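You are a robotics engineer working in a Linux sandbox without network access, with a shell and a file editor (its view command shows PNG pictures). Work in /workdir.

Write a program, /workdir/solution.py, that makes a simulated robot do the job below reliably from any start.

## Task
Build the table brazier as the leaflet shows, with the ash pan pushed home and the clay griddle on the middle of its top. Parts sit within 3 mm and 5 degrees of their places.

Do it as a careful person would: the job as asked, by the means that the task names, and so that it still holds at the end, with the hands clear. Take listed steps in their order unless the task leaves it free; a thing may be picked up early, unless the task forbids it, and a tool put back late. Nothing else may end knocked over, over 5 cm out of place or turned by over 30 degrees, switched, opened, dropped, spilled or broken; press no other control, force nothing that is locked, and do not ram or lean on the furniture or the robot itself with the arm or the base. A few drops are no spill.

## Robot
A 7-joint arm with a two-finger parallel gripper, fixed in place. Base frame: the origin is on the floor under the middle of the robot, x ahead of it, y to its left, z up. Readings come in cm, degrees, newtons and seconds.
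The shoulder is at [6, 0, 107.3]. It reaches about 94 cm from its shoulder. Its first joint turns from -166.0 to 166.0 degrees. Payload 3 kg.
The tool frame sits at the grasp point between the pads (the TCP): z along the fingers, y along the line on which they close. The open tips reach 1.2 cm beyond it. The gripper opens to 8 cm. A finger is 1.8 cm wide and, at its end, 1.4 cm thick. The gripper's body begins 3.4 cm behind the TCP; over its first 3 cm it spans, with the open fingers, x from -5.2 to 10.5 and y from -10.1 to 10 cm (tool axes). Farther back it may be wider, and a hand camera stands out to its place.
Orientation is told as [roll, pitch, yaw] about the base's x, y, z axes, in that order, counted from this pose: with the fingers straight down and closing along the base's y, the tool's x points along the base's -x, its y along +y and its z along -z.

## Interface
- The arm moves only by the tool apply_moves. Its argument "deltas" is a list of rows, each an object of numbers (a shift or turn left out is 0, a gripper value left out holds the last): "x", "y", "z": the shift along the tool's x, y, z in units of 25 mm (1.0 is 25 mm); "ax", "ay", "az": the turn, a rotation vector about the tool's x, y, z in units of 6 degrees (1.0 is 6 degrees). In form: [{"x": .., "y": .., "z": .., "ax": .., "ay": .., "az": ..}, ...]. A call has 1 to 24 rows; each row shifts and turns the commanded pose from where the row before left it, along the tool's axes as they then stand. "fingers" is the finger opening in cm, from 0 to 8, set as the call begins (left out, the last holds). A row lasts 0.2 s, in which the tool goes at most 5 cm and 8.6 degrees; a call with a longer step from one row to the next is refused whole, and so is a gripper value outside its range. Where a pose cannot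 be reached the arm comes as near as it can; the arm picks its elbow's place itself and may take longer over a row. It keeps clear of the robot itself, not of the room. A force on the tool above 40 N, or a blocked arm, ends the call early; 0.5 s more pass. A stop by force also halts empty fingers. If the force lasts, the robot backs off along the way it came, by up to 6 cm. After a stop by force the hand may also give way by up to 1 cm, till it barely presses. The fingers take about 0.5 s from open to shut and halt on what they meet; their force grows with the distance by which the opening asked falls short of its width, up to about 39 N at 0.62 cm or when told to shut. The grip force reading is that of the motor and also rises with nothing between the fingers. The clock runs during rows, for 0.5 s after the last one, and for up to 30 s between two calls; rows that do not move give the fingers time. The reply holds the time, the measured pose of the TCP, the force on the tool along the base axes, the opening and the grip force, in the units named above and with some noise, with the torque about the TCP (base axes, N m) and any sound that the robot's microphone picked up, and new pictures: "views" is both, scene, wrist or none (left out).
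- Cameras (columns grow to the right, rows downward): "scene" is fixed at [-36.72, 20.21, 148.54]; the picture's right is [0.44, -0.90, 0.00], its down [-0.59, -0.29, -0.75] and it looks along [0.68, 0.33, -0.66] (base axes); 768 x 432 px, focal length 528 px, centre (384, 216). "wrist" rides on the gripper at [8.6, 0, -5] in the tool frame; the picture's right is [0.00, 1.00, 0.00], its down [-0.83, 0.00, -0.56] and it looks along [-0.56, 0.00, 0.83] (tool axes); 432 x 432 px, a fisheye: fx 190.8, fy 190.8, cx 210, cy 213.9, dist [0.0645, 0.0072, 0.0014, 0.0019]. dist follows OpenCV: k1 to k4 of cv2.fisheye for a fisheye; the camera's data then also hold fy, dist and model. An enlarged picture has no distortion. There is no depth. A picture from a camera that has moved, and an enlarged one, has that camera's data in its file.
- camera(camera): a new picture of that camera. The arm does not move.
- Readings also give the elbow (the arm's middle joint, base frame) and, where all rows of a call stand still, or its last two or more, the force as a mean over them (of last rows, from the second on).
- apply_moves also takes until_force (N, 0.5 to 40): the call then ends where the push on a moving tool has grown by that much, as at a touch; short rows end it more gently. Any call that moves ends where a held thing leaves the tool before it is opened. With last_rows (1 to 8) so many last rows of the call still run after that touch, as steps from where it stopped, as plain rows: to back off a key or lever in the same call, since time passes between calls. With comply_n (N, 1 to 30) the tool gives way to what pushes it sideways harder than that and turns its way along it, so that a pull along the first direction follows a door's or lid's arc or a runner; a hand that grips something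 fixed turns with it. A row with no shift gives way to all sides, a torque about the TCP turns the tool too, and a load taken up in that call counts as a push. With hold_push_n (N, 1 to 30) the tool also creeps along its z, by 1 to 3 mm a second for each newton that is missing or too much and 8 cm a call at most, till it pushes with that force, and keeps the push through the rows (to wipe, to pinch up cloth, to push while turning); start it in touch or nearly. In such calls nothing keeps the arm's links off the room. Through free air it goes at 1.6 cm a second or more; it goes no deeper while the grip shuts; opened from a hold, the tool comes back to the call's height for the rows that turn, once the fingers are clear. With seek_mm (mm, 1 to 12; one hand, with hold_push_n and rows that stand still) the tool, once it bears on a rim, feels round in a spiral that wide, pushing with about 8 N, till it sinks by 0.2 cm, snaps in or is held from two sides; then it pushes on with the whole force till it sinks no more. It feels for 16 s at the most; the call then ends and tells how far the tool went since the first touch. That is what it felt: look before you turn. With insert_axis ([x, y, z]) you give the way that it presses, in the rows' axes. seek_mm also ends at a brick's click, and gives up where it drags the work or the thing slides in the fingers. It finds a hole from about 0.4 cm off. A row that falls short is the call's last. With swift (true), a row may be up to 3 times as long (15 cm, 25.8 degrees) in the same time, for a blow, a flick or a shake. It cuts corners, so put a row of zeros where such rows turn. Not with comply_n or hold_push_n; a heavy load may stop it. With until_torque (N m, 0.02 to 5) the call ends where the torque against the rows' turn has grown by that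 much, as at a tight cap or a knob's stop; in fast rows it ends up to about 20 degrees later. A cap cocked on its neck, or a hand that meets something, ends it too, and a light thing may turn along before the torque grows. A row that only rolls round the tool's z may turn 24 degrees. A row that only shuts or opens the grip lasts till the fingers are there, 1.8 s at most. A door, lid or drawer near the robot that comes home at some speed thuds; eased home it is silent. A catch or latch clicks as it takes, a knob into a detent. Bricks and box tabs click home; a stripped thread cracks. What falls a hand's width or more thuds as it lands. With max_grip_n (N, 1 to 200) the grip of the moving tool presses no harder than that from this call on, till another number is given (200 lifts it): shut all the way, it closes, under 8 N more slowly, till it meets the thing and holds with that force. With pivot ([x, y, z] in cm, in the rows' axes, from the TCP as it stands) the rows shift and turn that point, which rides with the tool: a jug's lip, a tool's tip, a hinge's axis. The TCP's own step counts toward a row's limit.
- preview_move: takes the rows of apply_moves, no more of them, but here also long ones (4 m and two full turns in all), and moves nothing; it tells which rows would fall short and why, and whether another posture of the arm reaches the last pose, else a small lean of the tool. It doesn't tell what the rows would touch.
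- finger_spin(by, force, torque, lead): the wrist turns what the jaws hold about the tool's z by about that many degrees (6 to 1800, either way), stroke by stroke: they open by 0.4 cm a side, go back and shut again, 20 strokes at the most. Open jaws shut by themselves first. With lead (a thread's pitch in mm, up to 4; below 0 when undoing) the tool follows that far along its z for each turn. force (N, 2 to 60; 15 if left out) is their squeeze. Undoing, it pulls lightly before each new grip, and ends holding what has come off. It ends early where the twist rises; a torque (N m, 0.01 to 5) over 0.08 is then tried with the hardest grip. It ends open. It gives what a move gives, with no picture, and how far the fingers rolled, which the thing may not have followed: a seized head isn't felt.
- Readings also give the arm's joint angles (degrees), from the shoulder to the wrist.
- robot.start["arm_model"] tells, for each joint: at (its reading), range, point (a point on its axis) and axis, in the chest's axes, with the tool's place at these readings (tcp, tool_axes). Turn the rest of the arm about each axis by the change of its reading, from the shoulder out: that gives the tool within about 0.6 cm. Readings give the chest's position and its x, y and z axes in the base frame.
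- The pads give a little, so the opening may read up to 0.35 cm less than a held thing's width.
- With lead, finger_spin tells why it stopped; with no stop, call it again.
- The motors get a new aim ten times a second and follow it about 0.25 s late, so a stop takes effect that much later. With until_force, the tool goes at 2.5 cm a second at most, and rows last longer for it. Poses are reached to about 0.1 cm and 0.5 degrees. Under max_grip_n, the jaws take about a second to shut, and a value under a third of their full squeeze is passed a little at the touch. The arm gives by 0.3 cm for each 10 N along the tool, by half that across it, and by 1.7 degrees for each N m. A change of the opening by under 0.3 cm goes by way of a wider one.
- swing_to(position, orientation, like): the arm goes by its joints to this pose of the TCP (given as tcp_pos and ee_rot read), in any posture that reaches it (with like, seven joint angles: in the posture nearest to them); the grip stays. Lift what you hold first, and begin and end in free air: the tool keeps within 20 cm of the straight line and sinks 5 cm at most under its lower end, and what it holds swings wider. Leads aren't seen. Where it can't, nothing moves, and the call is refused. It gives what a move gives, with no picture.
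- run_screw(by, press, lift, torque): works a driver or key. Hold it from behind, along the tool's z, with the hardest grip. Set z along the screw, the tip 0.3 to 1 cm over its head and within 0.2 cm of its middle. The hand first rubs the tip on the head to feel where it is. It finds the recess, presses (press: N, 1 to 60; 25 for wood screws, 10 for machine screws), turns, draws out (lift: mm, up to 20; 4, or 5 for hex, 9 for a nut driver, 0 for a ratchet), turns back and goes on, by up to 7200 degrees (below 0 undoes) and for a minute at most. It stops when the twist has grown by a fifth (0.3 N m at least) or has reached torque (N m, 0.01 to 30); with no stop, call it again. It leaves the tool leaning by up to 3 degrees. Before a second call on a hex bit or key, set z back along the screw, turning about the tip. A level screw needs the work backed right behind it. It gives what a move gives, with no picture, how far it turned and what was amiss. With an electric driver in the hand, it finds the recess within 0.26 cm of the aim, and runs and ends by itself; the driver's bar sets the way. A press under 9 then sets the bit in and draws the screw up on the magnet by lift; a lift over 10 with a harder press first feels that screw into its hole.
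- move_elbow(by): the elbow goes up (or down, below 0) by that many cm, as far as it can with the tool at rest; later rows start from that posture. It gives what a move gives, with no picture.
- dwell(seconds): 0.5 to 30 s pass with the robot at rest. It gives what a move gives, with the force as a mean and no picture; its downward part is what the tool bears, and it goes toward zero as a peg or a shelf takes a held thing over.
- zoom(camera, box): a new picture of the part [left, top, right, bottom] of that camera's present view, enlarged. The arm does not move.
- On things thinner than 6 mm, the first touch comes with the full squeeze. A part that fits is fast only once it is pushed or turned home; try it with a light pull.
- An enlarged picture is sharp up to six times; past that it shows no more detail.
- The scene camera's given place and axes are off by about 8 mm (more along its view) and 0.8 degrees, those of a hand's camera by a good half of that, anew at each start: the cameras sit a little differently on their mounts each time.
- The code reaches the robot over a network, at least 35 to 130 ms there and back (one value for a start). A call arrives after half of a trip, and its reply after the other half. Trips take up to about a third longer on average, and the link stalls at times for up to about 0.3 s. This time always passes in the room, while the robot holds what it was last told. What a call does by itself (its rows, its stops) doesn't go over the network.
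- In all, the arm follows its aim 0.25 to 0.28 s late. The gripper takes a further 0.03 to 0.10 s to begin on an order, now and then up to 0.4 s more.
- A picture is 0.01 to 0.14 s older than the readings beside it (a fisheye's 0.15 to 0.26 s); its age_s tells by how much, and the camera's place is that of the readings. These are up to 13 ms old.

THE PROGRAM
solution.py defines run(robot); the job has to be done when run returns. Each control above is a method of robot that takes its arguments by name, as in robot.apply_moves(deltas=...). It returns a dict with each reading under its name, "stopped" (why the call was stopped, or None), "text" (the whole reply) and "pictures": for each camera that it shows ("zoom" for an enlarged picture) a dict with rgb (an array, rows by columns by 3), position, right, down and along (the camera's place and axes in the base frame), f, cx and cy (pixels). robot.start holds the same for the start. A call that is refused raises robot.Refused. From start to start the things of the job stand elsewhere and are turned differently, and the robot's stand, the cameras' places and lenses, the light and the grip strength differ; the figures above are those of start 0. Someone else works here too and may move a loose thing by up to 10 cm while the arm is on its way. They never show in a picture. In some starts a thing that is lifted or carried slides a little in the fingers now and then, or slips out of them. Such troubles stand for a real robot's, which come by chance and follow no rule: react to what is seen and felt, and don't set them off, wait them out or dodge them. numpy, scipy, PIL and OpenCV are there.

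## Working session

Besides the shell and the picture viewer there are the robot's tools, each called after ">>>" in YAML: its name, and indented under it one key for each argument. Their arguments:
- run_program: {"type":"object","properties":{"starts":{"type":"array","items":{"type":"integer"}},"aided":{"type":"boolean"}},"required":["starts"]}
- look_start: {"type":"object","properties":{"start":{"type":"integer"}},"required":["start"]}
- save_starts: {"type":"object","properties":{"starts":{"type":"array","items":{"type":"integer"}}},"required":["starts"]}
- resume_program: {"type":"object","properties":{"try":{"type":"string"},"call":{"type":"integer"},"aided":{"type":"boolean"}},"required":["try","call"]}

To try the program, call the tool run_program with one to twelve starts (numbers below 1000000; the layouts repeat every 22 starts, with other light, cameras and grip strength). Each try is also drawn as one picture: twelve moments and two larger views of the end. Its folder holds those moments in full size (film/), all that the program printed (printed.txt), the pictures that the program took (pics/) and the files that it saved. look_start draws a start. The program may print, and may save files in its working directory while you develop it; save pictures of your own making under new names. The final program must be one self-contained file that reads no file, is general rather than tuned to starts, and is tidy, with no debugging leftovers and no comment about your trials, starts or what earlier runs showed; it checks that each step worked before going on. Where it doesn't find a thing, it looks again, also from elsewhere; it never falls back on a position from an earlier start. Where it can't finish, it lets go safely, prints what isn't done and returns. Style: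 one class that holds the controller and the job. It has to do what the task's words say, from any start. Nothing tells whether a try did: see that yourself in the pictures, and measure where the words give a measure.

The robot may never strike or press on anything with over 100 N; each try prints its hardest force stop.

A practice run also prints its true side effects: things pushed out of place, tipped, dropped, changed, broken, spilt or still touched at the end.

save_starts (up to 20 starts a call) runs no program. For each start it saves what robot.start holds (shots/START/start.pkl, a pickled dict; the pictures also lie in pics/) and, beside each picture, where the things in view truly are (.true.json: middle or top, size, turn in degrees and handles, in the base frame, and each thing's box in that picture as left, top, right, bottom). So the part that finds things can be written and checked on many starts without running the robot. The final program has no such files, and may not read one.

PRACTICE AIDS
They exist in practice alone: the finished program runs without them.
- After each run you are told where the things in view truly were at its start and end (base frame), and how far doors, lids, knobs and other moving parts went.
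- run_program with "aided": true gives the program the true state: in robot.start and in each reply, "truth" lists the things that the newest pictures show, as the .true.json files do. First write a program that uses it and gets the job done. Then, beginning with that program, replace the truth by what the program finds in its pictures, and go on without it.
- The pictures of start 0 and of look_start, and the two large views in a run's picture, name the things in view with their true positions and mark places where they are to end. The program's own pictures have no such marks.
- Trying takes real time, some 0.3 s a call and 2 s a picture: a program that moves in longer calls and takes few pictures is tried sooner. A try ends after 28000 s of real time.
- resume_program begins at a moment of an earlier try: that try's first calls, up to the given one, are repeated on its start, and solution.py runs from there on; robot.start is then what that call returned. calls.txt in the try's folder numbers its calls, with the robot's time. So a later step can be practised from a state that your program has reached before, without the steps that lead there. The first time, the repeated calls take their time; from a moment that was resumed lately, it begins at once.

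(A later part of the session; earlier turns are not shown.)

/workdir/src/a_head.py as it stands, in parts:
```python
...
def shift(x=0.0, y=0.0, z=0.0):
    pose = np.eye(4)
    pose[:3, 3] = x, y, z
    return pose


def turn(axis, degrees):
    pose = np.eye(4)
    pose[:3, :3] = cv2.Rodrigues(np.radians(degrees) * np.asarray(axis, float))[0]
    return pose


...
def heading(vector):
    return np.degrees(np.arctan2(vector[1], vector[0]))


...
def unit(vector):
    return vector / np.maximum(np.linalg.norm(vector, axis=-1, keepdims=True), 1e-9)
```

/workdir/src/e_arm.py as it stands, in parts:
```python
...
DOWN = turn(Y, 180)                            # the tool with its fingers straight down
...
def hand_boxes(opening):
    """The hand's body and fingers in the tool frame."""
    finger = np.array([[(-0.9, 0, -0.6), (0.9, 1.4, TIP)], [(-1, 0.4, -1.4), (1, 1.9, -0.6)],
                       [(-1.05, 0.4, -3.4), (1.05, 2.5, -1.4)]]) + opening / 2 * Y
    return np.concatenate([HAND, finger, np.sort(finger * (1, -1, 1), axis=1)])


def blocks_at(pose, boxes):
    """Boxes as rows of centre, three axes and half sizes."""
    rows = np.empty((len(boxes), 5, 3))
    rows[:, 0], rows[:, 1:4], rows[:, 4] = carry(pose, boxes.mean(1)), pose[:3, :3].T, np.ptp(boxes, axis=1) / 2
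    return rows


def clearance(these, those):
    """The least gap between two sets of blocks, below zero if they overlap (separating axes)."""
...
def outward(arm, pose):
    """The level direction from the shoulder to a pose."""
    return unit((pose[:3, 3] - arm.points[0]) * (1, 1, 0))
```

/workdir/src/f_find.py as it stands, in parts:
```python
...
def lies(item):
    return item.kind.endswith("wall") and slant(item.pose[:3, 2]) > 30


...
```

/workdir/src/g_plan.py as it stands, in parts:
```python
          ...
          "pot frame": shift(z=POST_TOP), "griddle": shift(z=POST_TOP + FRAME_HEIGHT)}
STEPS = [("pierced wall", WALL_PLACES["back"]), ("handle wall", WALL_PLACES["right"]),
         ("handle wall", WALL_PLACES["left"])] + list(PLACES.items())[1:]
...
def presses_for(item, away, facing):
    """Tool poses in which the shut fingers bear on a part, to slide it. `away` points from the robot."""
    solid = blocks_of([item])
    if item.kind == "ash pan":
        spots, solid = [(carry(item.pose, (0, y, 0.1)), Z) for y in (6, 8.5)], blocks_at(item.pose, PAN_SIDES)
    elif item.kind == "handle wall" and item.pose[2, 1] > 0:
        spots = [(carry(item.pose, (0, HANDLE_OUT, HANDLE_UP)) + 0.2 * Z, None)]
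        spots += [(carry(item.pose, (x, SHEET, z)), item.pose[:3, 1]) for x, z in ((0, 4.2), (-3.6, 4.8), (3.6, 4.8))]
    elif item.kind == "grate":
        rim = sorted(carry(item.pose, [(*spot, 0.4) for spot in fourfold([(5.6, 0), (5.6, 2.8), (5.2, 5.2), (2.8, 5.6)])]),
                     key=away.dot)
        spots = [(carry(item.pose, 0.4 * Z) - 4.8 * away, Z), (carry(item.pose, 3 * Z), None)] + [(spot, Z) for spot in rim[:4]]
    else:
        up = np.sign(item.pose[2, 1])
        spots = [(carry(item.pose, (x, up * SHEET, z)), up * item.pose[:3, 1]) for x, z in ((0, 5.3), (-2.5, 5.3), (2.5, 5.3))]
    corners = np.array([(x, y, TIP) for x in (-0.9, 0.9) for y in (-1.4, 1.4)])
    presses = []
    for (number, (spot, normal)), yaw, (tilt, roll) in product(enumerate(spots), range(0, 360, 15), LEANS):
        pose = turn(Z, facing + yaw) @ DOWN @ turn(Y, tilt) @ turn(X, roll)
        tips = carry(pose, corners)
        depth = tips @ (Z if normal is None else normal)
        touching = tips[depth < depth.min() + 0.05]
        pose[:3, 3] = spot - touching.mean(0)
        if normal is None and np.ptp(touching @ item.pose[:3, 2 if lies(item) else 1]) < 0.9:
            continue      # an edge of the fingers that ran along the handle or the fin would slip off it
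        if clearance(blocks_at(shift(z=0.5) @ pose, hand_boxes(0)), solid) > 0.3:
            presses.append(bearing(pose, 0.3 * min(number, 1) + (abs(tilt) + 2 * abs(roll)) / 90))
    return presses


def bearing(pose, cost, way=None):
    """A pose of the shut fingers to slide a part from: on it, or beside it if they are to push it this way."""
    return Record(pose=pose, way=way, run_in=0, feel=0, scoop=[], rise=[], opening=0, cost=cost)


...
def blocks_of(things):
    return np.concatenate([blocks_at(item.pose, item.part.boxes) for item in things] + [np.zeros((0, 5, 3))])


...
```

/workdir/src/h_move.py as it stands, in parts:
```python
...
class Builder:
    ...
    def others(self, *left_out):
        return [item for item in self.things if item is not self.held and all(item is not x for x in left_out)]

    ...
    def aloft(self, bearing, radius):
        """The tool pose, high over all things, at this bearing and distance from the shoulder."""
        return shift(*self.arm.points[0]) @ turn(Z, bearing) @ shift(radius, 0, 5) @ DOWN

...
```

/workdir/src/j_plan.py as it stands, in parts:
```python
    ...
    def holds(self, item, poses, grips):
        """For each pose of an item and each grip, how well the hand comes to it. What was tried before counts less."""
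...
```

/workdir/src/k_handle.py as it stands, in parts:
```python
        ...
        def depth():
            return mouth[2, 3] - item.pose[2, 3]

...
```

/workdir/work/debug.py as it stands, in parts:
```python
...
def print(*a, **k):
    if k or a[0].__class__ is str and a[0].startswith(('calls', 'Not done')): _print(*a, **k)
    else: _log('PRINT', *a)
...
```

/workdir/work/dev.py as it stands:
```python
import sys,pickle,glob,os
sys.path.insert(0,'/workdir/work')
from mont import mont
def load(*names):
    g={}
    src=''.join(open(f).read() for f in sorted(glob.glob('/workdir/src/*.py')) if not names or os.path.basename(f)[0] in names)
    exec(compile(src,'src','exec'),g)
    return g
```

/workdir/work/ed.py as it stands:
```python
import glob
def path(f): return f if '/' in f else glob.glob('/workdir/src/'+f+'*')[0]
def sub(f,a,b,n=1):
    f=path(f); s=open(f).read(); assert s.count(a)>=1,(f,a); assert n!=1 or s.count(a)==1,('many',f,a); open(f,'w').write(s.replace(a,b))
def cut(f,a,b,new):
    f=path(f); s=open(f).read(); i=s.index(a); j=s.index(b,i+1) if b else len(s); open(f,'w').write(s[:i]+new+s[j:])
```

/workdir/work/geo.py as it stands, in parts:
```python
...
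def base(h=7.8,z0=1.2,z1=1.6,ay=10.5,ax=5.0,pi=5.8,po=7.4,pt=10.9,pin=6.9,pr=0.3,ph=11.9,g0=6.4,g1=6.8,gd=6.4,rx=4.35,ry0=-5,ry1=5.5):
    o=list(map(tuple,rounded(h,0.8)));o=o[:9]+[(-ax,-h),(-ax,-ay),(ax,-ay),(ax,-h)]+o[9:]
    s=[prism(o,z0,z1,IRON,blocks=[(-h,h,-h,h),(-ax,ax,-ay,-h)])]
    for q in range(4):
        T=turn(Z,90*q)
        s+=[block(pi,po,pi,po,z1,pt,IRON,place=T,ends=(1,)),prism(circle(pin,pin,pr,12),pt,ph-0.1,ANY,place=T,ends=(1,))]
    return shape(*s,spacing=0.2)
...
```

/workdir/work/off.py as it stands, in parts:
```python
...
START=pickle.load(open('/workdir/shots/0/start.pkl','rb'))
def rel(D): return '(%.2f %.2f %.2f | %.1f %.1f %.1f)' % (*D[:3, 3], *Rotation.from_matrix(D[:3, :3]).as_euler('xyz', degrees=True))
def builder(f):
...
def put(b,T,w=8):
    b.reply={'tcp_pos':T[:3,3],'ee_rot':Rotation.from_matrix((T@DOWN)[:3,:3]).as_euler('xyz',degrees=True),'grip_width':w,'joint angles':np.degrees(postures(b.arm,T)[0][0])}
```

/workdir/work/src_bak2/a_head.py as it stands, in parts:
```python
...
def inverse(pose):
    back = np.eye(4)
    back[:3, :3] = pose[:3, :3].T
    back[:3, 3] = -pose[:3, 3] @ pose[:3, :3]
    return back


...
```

```bash
cd /workdir/work; cat > e9.py <<'E'
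from ed import *
cut('g','''        touching = tips[depth''','''    return presses
''','''        touching = tips[depth < depth.min() + 0.05]
        along = normal is None and np.ptp(touching @ item.pose[:3, 2 if lies(item) else 1]) < 0.9
        pose[:3, 3] = spot - touching.mean(0)
        if along:      # an edge of the fingers that runs along a handle may slip off it
            pose[:3, 3] += 0.3 * unit(touching.mean(0) - tips.mean(0))
        if clearance(blocks_at(shift(z=0.5) @ pose, hand_boxes(0)), solid) > 0.3:
            presses.append(bearing(pose, 0.3 * min(number, 1) + 0.4 * along + (abs(tilt) + 2 * abs(roll)) / 90))
''')
E
python3 e9.py; cat > t4.py <<'E'
from off import *
b,views=builder('/workdir/runs/079_start548/state99.pkl'); put(b,b.aloft(20,50)); B=inverse(b.base.pose)
it=[t for t in b.things if t.kind=='handle wall'][-1]
P=presses_for(it,outward(b.arm,it.pose),heading(b.base.pose[:3,0])); m=b.holds(it,[np.eye(4)],P)[0]
for n in np.argsort(-(np.minimum(m,1)-[p.cost for p in P]))[:8]: print(rel(B@P[n].pose@DOWN),'%.2f %.2f'%(m[n],P[n].cost))
ob=blocks_of(b.others(it)); print('clear',[(t.kind,round(clearance(blocks_of([it]),blocks_of([t])),2)) for t in b.others(it)])
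for L in (2,6,10,14,18): print(L,[round(clearance(blocks_at(shift(*L*b.base.pose[:3,:3]@turn(Z,a)[:3,0])@it.pose,it.part.boxes),ob),2) for a in (0,-5,-15,180,195)])
E
python3 t4.py
```

```text
(-2.80 12.02 3.94 | -0.0 30.0 75.0) 0.71 0.33
(-6.96 12.70 2.52 | -0.0 -5.0 -45.0) 0.61 0.36
(-7.04 12.78 2.58 | -0.0 -10.0 -45.0) 0.63 0.41
(-2.75 12.22 3.65 | 0.0 -0.0 -90.0) 0.20 0.00
(-1.59 14.05 2.43 | 0.0 10.0 -90.0) 0.57 0.41
(1.74 13.53 2.37 | 0.0 5.0 -105.0) 0.51 0.36
(-4.09 13.81 2.52 | 0.0 5.0 -75.0) 0.49 0.36
(2.04 13.86 2.37 | 0.0 5.0 -90.0) 0.36 0.36
clear [('base', 2.28), ('leaflet', 1.33), ('pot frame', 4.0), ('griddle', 4.0), ('draught wall', 4.0), ('rack', 4.0), ('grate', 4.0), ('ash pan', 4.0)]
2 [1.33, 1.48, 1.67, 1.34, 1.79]
6 [1.32, 1.67, 1.15, -0.41, -0.82]
10 [1.31, 1.33, 0.88, -0.36, -1.04]
14 [1.29, 1.24, 0.52, -0.35, -0.91]
18 [1.28, 1.3, 0.49, -0.34, -0.72]
```

```bash
cd /workdir; ls; wc -l src/*; cat work/make.py; cat work/ed.py
```

```text
pics
runs
shots
solution.py
src
start0
work
    76 src/a_head.py
    69 src/b_shape.py
   118 src/c_parts.py
   319 src/d_vision.py
   111 src/e_arm.py
   274 src/f_find.py
   281 src/g_plan.py
   201 src/h_move.py
   263 src/i_look.py
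   119 src/j_plan.py
   228 src/k_handle.py
   124 src/l_job.py
  2183 total
import sys,glob,pickle,base64
src=''.join(open(f).read() for f in sorted(glob.glob('/workdir/src/*.py')))
a=sys.argv[1:]
if 'final' not in a:
    src+=open('/workdir/work/debug.py').read()
    for x in a:
        if x.endswith('.py'): src+=open(x).read()
        if ':' in x:
            run,call=x.split(':')
            st=pickle.load(open(f'/workdir/runs/{run}/state{call}.pkl','rb'))
            from dev import load
            st['arm']=vars(load('a','e')['arm_from'](pickle.load(open('/workdir/shots/0/start.pkl','rb'))))
            src=src.replace('self.arm = arm_from(robot.start)','self.arm = None')
            src+=f'RESUME=({call},{base64.b64encode(pickle.dumps(st))!r})\n'
open('/workdir/solution.py','w').write(src)
compile(src,'s','exec');print(len(src.split('\n')),'lines')
import glob
def path(f): return f if '/' in f else glob.glob('/workdir/src/'+f+'*')[0]
def sub(f,a,b,n=1):
    f=path(f); s=open(f).read(); assert s.count(a)>=1,(f,a); assert n!=1 or s.count(a)==1,('many',f,a); open(f,'w').write(s.replace(a,b))
def cut(f,a,b,new):
    f=path(f); s=open(f).read(); i=s.index(a); j=s.index(b,i+1) if b else len(s); open(f,'w').write(s[:i]+new+s[j:])
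```

```bash
cd /workdir; cat src/j_plan*; cat src/g_plan*
```

```text
    # ------------------------------------------------------------ planning

    def holds(self, item, poses, grips):
        """For each pose of an item and each grip, how well the hand comes to it. What was tried before counts less."""
        chains = [[pose @ last for last in (grip.scoop + grip.rise)[-1:]] + approach(grip, pose) for pose in poses for grip in grips]
        merits = self.ease(chains, [grip.opening for grip in grips] * len(poses), blocks_of(self.others(item)))
        for attempt in self.attempts:
            merits -= 0.55 * np.array([np.abs((chain[-1] - attempt) * (5, 5, 5, 1)).max() < 0.8 for chain in chains])
        tall = blocks_of([other for other in self.others(item) if other.kind != "rack"])
        for n, (pose, grip) in enumerate(product(poses, grips)):
            if merits[n] > 0 and grip.scoop:
                raised = blocks_at(pose @ grip.scoop[-1] @ inverse(grip.carried), item.part.boxes)
                merits[n] = min(merits[n], 1 + 3 * clearance(raised, tall))
            elif merits[n] > 0 and grip.feel and abs(pose[2, 1]) < 0.998:      # it lies level once nothing props it up
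                merits[n] = min(merits[n], clearance(blocks_at(pose, item.part.boxes), blocks_of(self.others(item))) - 0.5)
        return merits.reshape(len(poses), len(grips))

    def fittings(self, item, places):
        """The grips on an item, each with one of these places and how well it brings the item there."""
        grips = [Record(**vars(grip), place=place @ twin)
                 for grip in grips_for(item) for place in places for twin in SYMMETRY[item.kind]]
        chains = np.array([[pose @ grip.carried for pose in way_home(item.kind, self.base.pose @ grip.place, grip.short)]
                           for grip in grips])
        _, firsts, alike = np.unique(chains.round(3), axis=0, return_index=True, return_inverse=True)
        merits = self.ease(chains[firsts], [grips[n].release for n in firsts], blocks_of(self.others(item)))
        for grip, merit in zip(grips, merits[alike.ravel()]):
            grip.merit = merit
        return grips

    def best_grip(self, item, grips, need):
        """The best of these grips among those that reach the item where it is, or None."""
        ranked = [(min(merit, grip.merit) + (merit + grip.merit) / 10 - grip.cost
                   - gap(item.pose, self.base.pose @ grip.place)[1] / 900, grip)
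                  for grip, merit in zip(grips, self.holds(item, [item.pose], grips)[0]) if merit > need]
        return max(ranked, key=lambda option: option[0])[1] if ranked else None

    def borne(self, item, pose):
        """Would the table, or the rack or the base if the item rests on that, bear it in this pose?"""
        centre = carry(pose @ inverse(item.pose), middle(item))
        if lowest(blocks_at(pose, item.part.boxes)) > self.level() + 0.6:
            if self.on_base(item):
                return np.abs(carry(inverse(self.base.pose), centre)[:2]).max() < 6
            return any(np.all(np.abs(carry(inverse(rack.pose), centre)[:2]) < (5.8, 4.6 if lies_flat(item) else 9))
                       for rack in self.things if rack.kind == "rack")
        if item.kind == "handle wall" and pose[2, 1] < -0.5:
            centre = min(centre, carry(pose, (0, HANDLE_OUT, HANDLE_UP)), key=self.table.pose[:3, 1].dot)
        depth = carry(inverse(self.table.pose), centre)[1]
        return depth > 2 and (cv2.pointPolygonTest(self.ground, tuple(centre[:2]), True) > 3
                              or item.fallen and depth < 12 and abs(carry(inverse(self.base.pose), centre)[0]) < 42)

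    def free(self, item, poses, margin):
        """Those of the poses in which an item is borne and clear of all else."""
        obstacles = blocks_of(self.others(item))
        return [pose for pose in poses
                if self.borne(item, pose) and clearance(blocks_at(pose, item.part.boxes), obstacles) > margin]

    def slide_for(self, item, grips, need, leans):
        """The shortest slide that brings an item within reach of one of the grips: a press and a shift, or None."""
        obstacles = blocks_of(self.others(item))
        if leans:
            ways, steps = [sign * unit(np.cross(item.pose[:3, 1], Z)) for sign in (1, -1)], np.arange(2, 5.1, 0.5)
            presses = [shove for way in ways for shove in shoves_for(item, way)]
        else:
            ways, steps = [self.base.pose[:3, :3] @ turn(Z, angle)[:3, 0] for angle in range(0, 360, 15)], np.arange(2, 27, 2)
            presses = presses_for(item, outward(self.arm, item.pose), heading(self.base.pose[:3, 0]))
        for press, merit in zip(presses, self.holds(item, [np.eye(4)], presses)[0]):
            press.merit = min(merit, 1) - press.cost if merit > need else -9
        presses = sorted((press for press in presses if press.merit > -9), key=lambda press: -press.merit)[:80]
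        margin, best = min(0.8, clearance(blocks_of([item]), obstacles)) - 0.2, (-9, None)
        grips = list({np.array([grip.pose] + grip.rise).tobytes(): grip for grip in grips}.values())
        costs = np.array([grip.cost for grip in grips]) - min(grip.cost for grip in grips)
        for length in steps if presses else ():
            poses = [dragged(item, presses[0], length * way) for way in ways]
            kept = [bool(self.free(item, [pose], margin - 0.2 * leans)) for pose in poses]
            ways, poses = list(compress(ways, kept)), list(compress(poses, kept))
            if not ways or best[0] > 1.2 - length / 20:
                break
            merits = self.holds(item, poses, grips)
            merits = np.where(merits > need, np.minimum(merits, 1.2) - costs / 2, -9).max(1)
            for n in np.argsort(-merits)[:4]:
                if merits[n] - length / 20 > best[0] + 0.01:
                    fitting = [press for press in presses if press.way is None or press.way is ways[n]]
                    offset = (length + LAG * (not leans)) * ways[n]
                    chains = [[shift(*part * offset) @ press.pose for part in (1, 0.66, 0.33)] for press in fitting]
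                    usable = np.flatnonzero(self.ease(chains, 0, obstacles) > need)
                    if len(usable):
                        best = merits[n] - length / 20, (fitting[usable[0]], offset)
        return best[1]

    def resting_places(self, item):
        """Poses in which an item can be put down. A wall is laid on its handle: also on the rack or along the table's edge."""
        spots = [self.base.pose @ shift(x, y) for x in range(-40, 51, 3) for y in range(-20, 31, 3)]
        rest, margin = RESTS[item.kind][0][0], 1.2
        if item.kind == "handle wall":
            spots += [self.table.pose @ shift(x, 2.2) for x in range(-40, 41, 4)]
            spots += [rack.pose @ shift(x, y, RACK_TOP + 0.1) for rack in self.things if rack.kind == "rack"
                      for x, y in product((-3, 0, 3), repeat=2)]
            rest, margin = ON_HANDLE, 0.05
        spots = [spot for spot in spots if spot[0, 3] > 10 and np.linalg.norm((spot[:3, 3] - self.arm.points[0])[:2]) > 32]
        return self.free(item, [spot @ turn(Z, yaw) @ rest for spot in spots for yaw in range(0, 360, 30)], margin)

    def stopover_for(self, item, grips, need):
        """A grip and a pose at which to put an item down, so that one of these grips reaches it; or None."""
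        firsts = lifts_for(item)
        firsts = [grip for grip, merit in zip(firsts, self.holds(item, [item.pose], firsts)[0]) if merit > need]
        poses = self.resting_places(item) if firsts else []
        poses.sort(key=lambda pose: np.linalg.norm(pose[:2, 3] - item.pose[:2, 3]) + gap(pose, item.pose)[1] / 20)
        best = None
        for batch in (poses[n:n + 30] for n in range(0, len(poses), 30)):
            for pose, later in zip(batch, self.holds(item, batch, grips).max(1)):
                if later > (best[0] if best else need):
                    merits = self.holds(item, [pose], firsts)[0]
                    n = np.argmax(np.minimum(merits, 1) - [grip.cost / 2 for grip in firsts] - 9 * (merits < need))
                    if min(later, merits[n]) > (best[0] if best else need):
                        best = min(later, merits[n]), firsts[n], pose
            if best and best[0] > 0.9:
                break
        return best and best[1:]



# ---------------------------------------------------------------- grips and places

PAD = 0.3                                      # from the TCP to the middle of the pads
SWING = 30                                     # the hand's angle to the normal of a wall that hangs by its handle
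HANG = 13                                      # the slant at which a wall's handle is straight above its lower edge
PAN_SHORT = 5.5                                # how far from home the pan is put down, to be pushed
LAG, VEER = 0.6, 0.33                          # of a slid part: cm behind the fingers, degrees for each cm of way and lever
PAN_SIDES = np.array([[(-4, 0, 0), (-3.5, 12, 2.3)], [(3.5, 0, 0), (4, 12, 2.3)], [(-4, 11.5, 0), (4, 12, 2.3)],
                      [(-4.8, -2.7, 0), (4.8, 0.3, 3.4)]])
LEANS = [(sign * tilt, 0) for tilt in (5, 10, 20, 30, 37, 44) for sign in (1, -1)] + [(0, 0), (0, -15), (0, 15)]
SCOOPS = ((0, 1.4), (0, 2.6), (15, 3), (30, 5))      # angle and opening
WALL_PLACES = {side: turn(Z, angle) @ shift(0, GROOVE, FLOOR)
               for side, angle in (("back", 0), ("left", 90), ("front", 180), ("right", -90))}
PLACES = {"pierced wall": WALL_PLACES["back"], "draught wall": WALL_PLACES["front"],
          "ash pan": shift(0, -GROOVE - 0.1, FLOOR), "grate": shift(z=FLOOR + LEDGE),
          "pot frame": shift(z=POST_TOP), "griddle": shift(z=POST_TOP + FRAME_HEIGHT)}
STEPS = [("pierced wall", WALL_PLACES["back"]), ("handle wall", WALL_PLACES["right"]),
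         ("handle wall", WALL_PLACES["left"])] + list(PLACES.items())[1:]
ENTRIES = {"pierced wall": POST_TOP - FLOOR, "draught wall": POST_TOP - FLOOR, "handle wall": POST_TOP - FLOOR,
           "grate": POST_TOP - FLOOR - LEDGE, "pot frame": PIN_TOP - POST_TOP, "griddle": 0.0}
SYMMETRY = {"pierced wall": QUARTERS[::2], "draught wall": QUARTERS[::2], "handle wall": QUARTERS[:1],
            "ash pan": QUARTERS[:1], "grate": QUARTERS[::2], "pot frame": QUARTERS, "griddle": QUARTERS[::2]}


def pinch(x, y, floor, yaw, tilt, width, spare, cost=0.0, frame=np.eye(4)):
    """A grip whose finger tips end just above `floor`. At yaw 0 it closes along the part's y.

    The open hand comes to `pose`, from above or for the last `run_in` cm along its fingers. It then feels
    `feel` cm deeper, or goes through the poses of `scoop`, and shuts. Lifted, it holds the part in `carried`.
    The part may hang `aslant` on its way, and is let go `short` cm above its place.
    """
    lean = np.radians(abs(tilt))
    height = floor + (TIP - PAD) * np.cos(lean) + 0.9 * np.sin(lean)
    pose = frame @ shift(x, y, height) @ turn(Z, yaw) @ DOWN @ turn(Y, tilt) @ shift(z=-PAD)
    play = (0.4, 0.06, 0.3, 0.15, 4, 0.3) if width < 0.5 else (0.4, 0.15, 0.4, 3, 6, 1.5)
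    return Record(pose=pose, carried=pose, run_in=0, feel=0, scoop=[], rise=[], aslant=False, short=0, width=width,
                  opening=width + spare, release=width + spare, cost=cost + abs(tilt) / 60, play=play)


def approach(grip, pose):
    """The tool poses by which the open hand comes to its grip on a part that has this pose."""
    goal = pose @ grip.pose
    near = goal @ shift(z=-grip.run_in) if grip.run_in else shift(z=2.5) @ goal
    return [shift(z=3.5) @ near, near, goal]


def roomy(grips, item):
    """Those of the grips in which the hand's body keeps clear of the part itself."""
    return [grip for grip in grips if clearance(blocks_at(grip.carried, HAND), blocks_at(np.eye(4), item.part.boxes)) > 0.3]


def by_the_handle(item, yaw, tilt, steep, back):
    """A grip on the ends of a lying wall's handle.

    Lifted, the wall swings down till it meets the finger tips. Lest it pry itself out there, the hand turns
    along with it till it is this steep, drawing back for room. Upright, its weight would turn it again, so it
    is kept hanging aslant until the grooves hold its lower edge.
    """
    def swung(degrees):
        return shift(0, 0.85, HANDLE_UP) @ turn(X, -degrees) @ shift(0, -0.85, -HANDLE_UP)

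    def risen(share):
        sunk = lowest(blocks_of([item])) - lowest(blocks_at(item.pose @ swung(share * whole), item.part.boxes))
        offset = sunk * Z + share * back * (np.cross(item.pose[:3, 0], Z) + 0.4 * Z)
        return shift(*offset @ item.pose[:3, :3]) @ swung(max(share * whole - swing, 0)) @ grip.pose

    grip = pinch(0, 0, 0, yaw, 0, 5.4, 1.4, (abs(tilt - 16) + 2 * (60 - steep) + back) / 50)
    tips = shift(0, SHEET + 0.17 + 0.9 * abs(np.sin(np.radians(tilt))), HANDLE_UP - 0.1)
    grip.pose = tips @ turn(X, -90 - tilt) @ turn(Z, yaw) @ DOWN @ shift(z=-TIP)
    whole = max(steep - 90 + slant(item.pose[:3, 2]), 0)
    swing = min(SWING + tilt, whole)
    grip.carried, grip.aslant = swung(-swing) @ grip.pose, True
    grip.rise = [risen(share) for share in np.linspace(0, 1, 8)[1:]]
    return grip


def scooping(grip, edge, span, upper, angle, opening):
    """The grip, made by putting one open finger under an edge and raising the wall by this angle about the far one."""
    def raised(degrees):
        return edge @ shift(z=-span) @ turn(X, -upper * degrees) @ shift(z=span) @ inverse(edge)

    last = raised(angle) @ grip.carried
    rises = np.linspace(0, max(angle - np.degrees(np.arcsin((opening / 2 - SHEET) / span)), 0), 4)
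    track = np.array([carry(raised(rise), edge[:3, 3]) for rise in rises])
    scoop = [shift(*point - track[-1]) @ last for point in track] if angle else []
    start = shift(*-0.4 * upper * raised(angle)[:3, 1]) @ scoop[0] if angle else last
    return Record(**{**vars(grip), "pose": start, "scoop": scoop, "run_in": 2.4, "opening": opening,
                     "cost": grip.cost + angle / 120 + 0.3 * (opening < 2)})


def by_the_rim(item):
    """Grips on the top and side edges of a fallen wall. Held by its side, it slides the last way down its grooves."""
    edges = [(shift(x, 0, WALL_HEIGHT), WALL_HEIGHT, (0, 25, -25), abs(x) / 12) for x in (0, 2.4, -2.4, 4.7, -4.7)]
    edges += [(shift(6.3 * side, 0, z) @ turn(Y, 90 * side), 12.6, (0, 25, -25, 50, -50), 0.6 + (8 - z) / 4)
              for side in (1, -1) for z in (7.8, 6, 4)]
    grips = []
    for edge, span, tilts, cost in edges:
        for grip in roomy([pinch(0, 0, -1.85, yaw, tilt, 0.2, 1.1, cost, edge) for yaw in (0, 180) for tilt in tilts], item):
            if span > WALL_HEIGHT:
                grip.short = PIN_TOP + 0.4 - FLOOR - lowest(blocks_at(grip.carried, hand_boxes(1.3)[len(HAND):]))
            hinged = lies(item) and abs((item.pose @ edge)[2, 0]) < 0.4
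            grips += [scooping(grip, edge, span, np.sign(item.pose[2, 1]), angle, opening) for angle, opening in SCOOPS
                      if grip.short < 7.6 and (hinged or not angle)]
    return grips


def by_the_notch(item):
    """Grips from the notch to the top edge of a draught wall, for when it lies level. It is let go above the apron."""
    square = shift(z=6) @ turn(X, -90 * np.sign(item.pose[2, 1]))
    centre = item.pose @ square
    level = shift(*carry(centre, np.outer((3, -3), Y)).min(0) * Z + centre[:3, 3] * (1, 1, 0)) @ turn(Z, heading(centre[:3, 0]))
    grips = [pinch(x, 0, 0.6, yaw, 0, 6.0, 1.4, abs(x) / 8, square) for x in (0, 2.5, -2.5) for yaw in (0, 180)]
    return [Record(**{**vars(grip), "pose": inverse(item.pose) @ level @ inverse(square) @ grip.pose, "feel": 1.1, "short": 4.5})
            for grip in grips]


def by_the_ledge(item):
    """Grips on the ledge of a wall that lies on its handle."""
    ledge = shift(z=LEDGE - SHEET) @ UPRIGHT
    return roomy([pinch(x, 0, 0.35, yaw, tilt, 0.2, 2.0, abs(x) / 8, ledge)
                  for x in (0, 2, -2) for yaw in (0, 180) for tilt in (0, 25, -25)], item)


def grips_for(item):
    """The ways to hold a part as it rests."""
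    if item.kind.endswith("wall"):
        grips = by_the_rim(item) if item.fallen else []
        if item.kind == "handle wall" and lies(item) and item.pose[2, 1] > 0.5:
            grips += [by_the_handle(item, yaw, tilt, steep, back) for yaw in (90, -90) for tilt in range(-32, 33, 8)
                      for steep, back in ((60, 0), (60, 2.5), (42, 0))]
        elif item.kind == "draught wall" and lies_flat(item):
            grips += by_the_notch(item)
        elif not item.fallen:
            depths = (1.85,) if item.kind == "handle wall" else (3.5, 2.5, 1.7)
            grips += roomy([pinch(0, 0, WALL_HEIGHT - depth, yaw, tilt, 0.2, 1.1, (3.5 - depth) / 2)
                            for depth in depths for yaw in (0, 180) for tilt in range(-30, 31, 10)], item)
        return grips
    if item.kind == "ash pan":
        return [pinch(0, -1.6, 0.45, yaw, tilt, 1.3, 2.0) for yaw in (90, -90) for tilt in range(-42, 43, 7)]
    if item.kind == "grate":
        return [pinch(0, 0, 1.5, yaw, tilt, 2.6 if yaw % 180 else 0.96, 2.0, 0.2 * (yaw % 180 > 0))
                for yaw in (0, 90, 180, 270) for tilt in (0, -5, 5, -15, 15, -25, 25, -35, 35, -45, 45)]
    if item.kind == "pot frame":
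        return [pinch(6.5, 0, 0.5, yaw, tilt, 2.36, 1.8, frame=quarter)
                for quarter in QUARTERS for yaw in (90, -90) for tilt in (-15, 0, 15)]
    return [pinch(7.68, 0, 1.45, yaw, tilt, 0.85, 1.8, frame=half)
            for half in QUARTERS[::2] for yaw in (90, -90) for tilt in (-15, 0, 15)]


def lifts_for(item):
    """The ways to hold a part that is to be put down again and taken anew."""
    if item.kind.endswith("wall"):
        return by_the_ledge(item) if item.kind == "handle wall" and item.pose[2, 1] < -0.5 else []
    return grips_for(item)


def presses_for(item, away, facing):
    """Tool poses in which the shut fingers bear on a part, to slide it. `away` points from the robot."""
    solid = blocks_of([item])
    if item.kind == "ash pan":
        spots, solid = [(carry(item.pose, (0, y, 0.1)), Z) for y in (6, 8.5)], blocks_at(item.pose, PAN_SIDES)
    elif item.kind == "handle wall" and item.pose[2, 1] > 0:
        spots = [(carry(item.pose, (0, HANDLE_OUT, HANDLE_UP)) + 0.2 * Z, None)]
        spots += [(carry(item.pose, (x, SHEET, z)), item.pose[:3, 1]) for x, z in ((0, 4.2), (-3.6, 4.8), (3.6, 4.8))]
    elif item.kind == "grate":
        rim = sorted(carry(item.pose, [(*spot, 0.4) for spot in fourfold([(5.6, 0), (5.6, 2.8), (5.2, 5.2), (2.8, 5.6)])]),
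                     key=away.dot)
        spots = [(carry(item.pose, 0.4 * Z) - 4.8 * away, Z), (carry(item.pose, 3 * Z), None)] + [(spot, Z) for spot in rim[:4]]
    else:
        up = np.sign(item.pose[2, 1])
        spots = [(carry(item.pose, (x, up * SHEET, z)), up * item.pose[:3, 1]) for x, z in ((0, 5.3), (-2.5, 5.3), (2.5, 5.3))]
    corners = np.array([(x, y, TIP) for x in (-0.9, 0.9) for y in (-1.4, 1.4)])
    presses = []
    for (number, (spot, normal)), yaw, (tilt, roll) in product(enumerate(spots), range(0, 360, 15), LEANS):
        pose = turn(Z, facing + yaw) @ DOWN @ turn(Y, tilt) @ turn(X, roll)
        tips = carry(pose, corners)
        depth = tips @ (Z if normal is None else normal)
        touching = tips[depth < depth.min() + 0.05]
        along = normal is None and np.ptp(touching @ item.pose[:3, 2 if lies(item) else 1]) < 0.9
        pose[:3, 3] = spot - touching.mean(0)
        if along:      # an edge of the fingers that runs along a handle may slip off it
            pose[:3, 3] += 0.3 * unit(touching.mean(0) - tips.mean(0))
        if clearance(blocks_at(shift(z=0.5) @ pose, hand_boxes(0)), solid) > 0.3:
            presses.append(bearing(pose, 0.3 * min(number, 1) + 0.4 * along + (abs(tilt) + 2 * abs(roll)) / 90))
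    return presses


def bearing(pose, cost, way=None):
    """A pose of the shut fingers to slide a part from: on it, or beside it if they are to push it this way."""
    return Record(pose=pose, way=way, run_in=0, feel=0, scoop=[], rise=[], opening=0, cost=cost)


def dragged(item, press, offset):
    """An item's pose after a slide by this offset. A wall borne on at its handle veers, as its middle lags behind."""
    tip = carry(press.pose, TIP * Z)
    veers = item.kind == "handle wall" and press.way is None and carry(inverse(item.pose), tip)[1] > 1
    angle = veers * VEER * np.cross(tip - carry(item.pose, WALL_HEIGHT / 2 * Z), offset)[2]
    return shift(*offset + tip) @ turn(Z, angle) @ shift(*-tip) @ item.pose


def shoves_for(item, way):
    """Tool poses from which the shut fingers push a leaning wall lengthwise."""
    points, shoves = points_of(item), []
    for drop, yaw, lean in product((0.6, 1.2, 1.8, 2.6, 3.4), (0, 90, 180, 270), (0, 20, 40)):
        band = points[np.abs(points[:, 2] - points[:, 2].max() + drop) < 0.3]
        for spot, off in product(band[np.argsort(band @ way)[:1]], (0, 0.5, -0.5)):
            pose = turn(Z, heading(way)) @ turn(Y, -lean) @ turn(Z, yaw) @ DOWN
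            pose[:3, 3] = spot + off * np.cross(Z, way) + (TIP - 0.9) * Z
            blocks = lambda back: blocks_at(shift(*-back * way) @ pose, hand_boxes(0))
            back = next((back for back in np.arange(0.8, 4, 0.2) if clearance(blocks(back), blocks_of([item])) > 0.5), None)
            if back and clearance(blocks(back - 1.2)[len(HAND):], blocks_of([item])) < -0.2:
                shoves.append(bearing(shift(*-back * way) @ pose, abs(drop - 2.6) / 6 + lean / 90 + abs(off) / 2, way))
    return shoves


def pushes():
    """Tool poses, seen from the ash pan, in which the shut fingers' edge bears on the end of its knob."""
    return [shift(0, -2.72, 1.7) @ turn(X, lean) @ turn(Z, 90 * side) @ DOWN @ shift(0.9 * side, 0, -TIP)
            for lean in range(25, 61, 5) for side in (1, -1)]


def trials(kind):
    """Shifts to try one by one where a part bears on a rim instead of going in."""
    if kind.endswith("wall"):
        return [shift(x, y) for x, y in ((0, 0.05), (0, 0.2), (0, 0.1), (0.25, 0.2), (-0.25, 0.2), (0, 0.38), (0, -0.1),
                                         (0.45, 0.2), (-0.45, 0.2), (0, 0.2))]
    rings = [shift(x, y) for radius in (0.13, 0.27) for x, y in circle(0, 0, radius, 6)]
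    return [np.eye(4)] * 2 + rings


def way_home(kind, goal, short=0):
    """The poses through which a part comes to its place, or this far above it, from a start in free air."""
    if kind == "ash pan":
        return [goal @ shift(0, -y, 0.3) for y in (12.8, 9, PAN_SHORT)]
    return [shift(z=max(z * (ENTRIES[kind] + 1.2), short)) @ goal for z in (1, 0.5, 0)]


def between(start, goal, length, angle):
    """Even steps from one pose to another, none longer than these."""
    distance, turned = gap(start, goal)
    count = int(max(distance / length, turned / angle)) + 1
    step = inverse(start) @ goal
    whole = np.r_[step[:3, 3], rotation_vector(step)]
    return [start @ nudge(whole * (n + 1) / count) for n in range(count)]


def steadied(poses):
    """The poses, turned so that their lean changes evenly from the first one's to the last one's."""
    axes = np.cross(unit(np.linspace(poses[0][2, :3], poses[-1][2, :3], len(poses))), [pose[2, :3] for pose in poses])
    return [pose @ turn(unit(axis), np.degrees(np.arcsin(np.linalg.norm(axis)))) for pose, axis in zip(poses, axes)]


def lengths(poses):
    """How far along a chain each of its poses lies."""
    return np.r_[0, np.cumsum([distance for distance, _ in map(gap, poses, poses[1:])])]


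def paced(poses, length, angle):
    """Steps of an even size along a chain of poses, with a soft start and end."""
    sizes = [max(distance / length, turned / angle, 1e-6) for distance, turned in map(gap, poses, poses[1:])]
    marks = np.r_[0, np.cumsum(sizes)]
    speeds = np.ones(int(marks[-1]) + 2)
    speeds[[0, -1]] = 0.5
    steps = []
    for mark in np.cumsum(speeds) / speeds.sum() * marks[-1]:
        n = min(np.searchsorted(marks, mark, side="right") - 1, len(sizes) - 1)
        step = inverse(poses[n]) @ poses[n + 1]
        steps.append(poses[n] @ nudge(np.r_[step[:3, 3], rotation_vector(step)] * (mark - marks[n]) / sizes[n]))
    return steps


def blocks_of(things):
    return np.concatenate([blocks_at(item.pose, item.part.boxes) for item in things] + [np.zeros((0, 5, 3))])


def footprint(outline, things):
    """An outline widened to take in these things: the part of the table that is known to be there."""
    points = [np.reshape(outline, (-1, 2))] + [points_of(item)[:, :2] for item in things if not item.fallen]
    return cv2.convexHull(np.concatenate(points).astype(np.float32))
```

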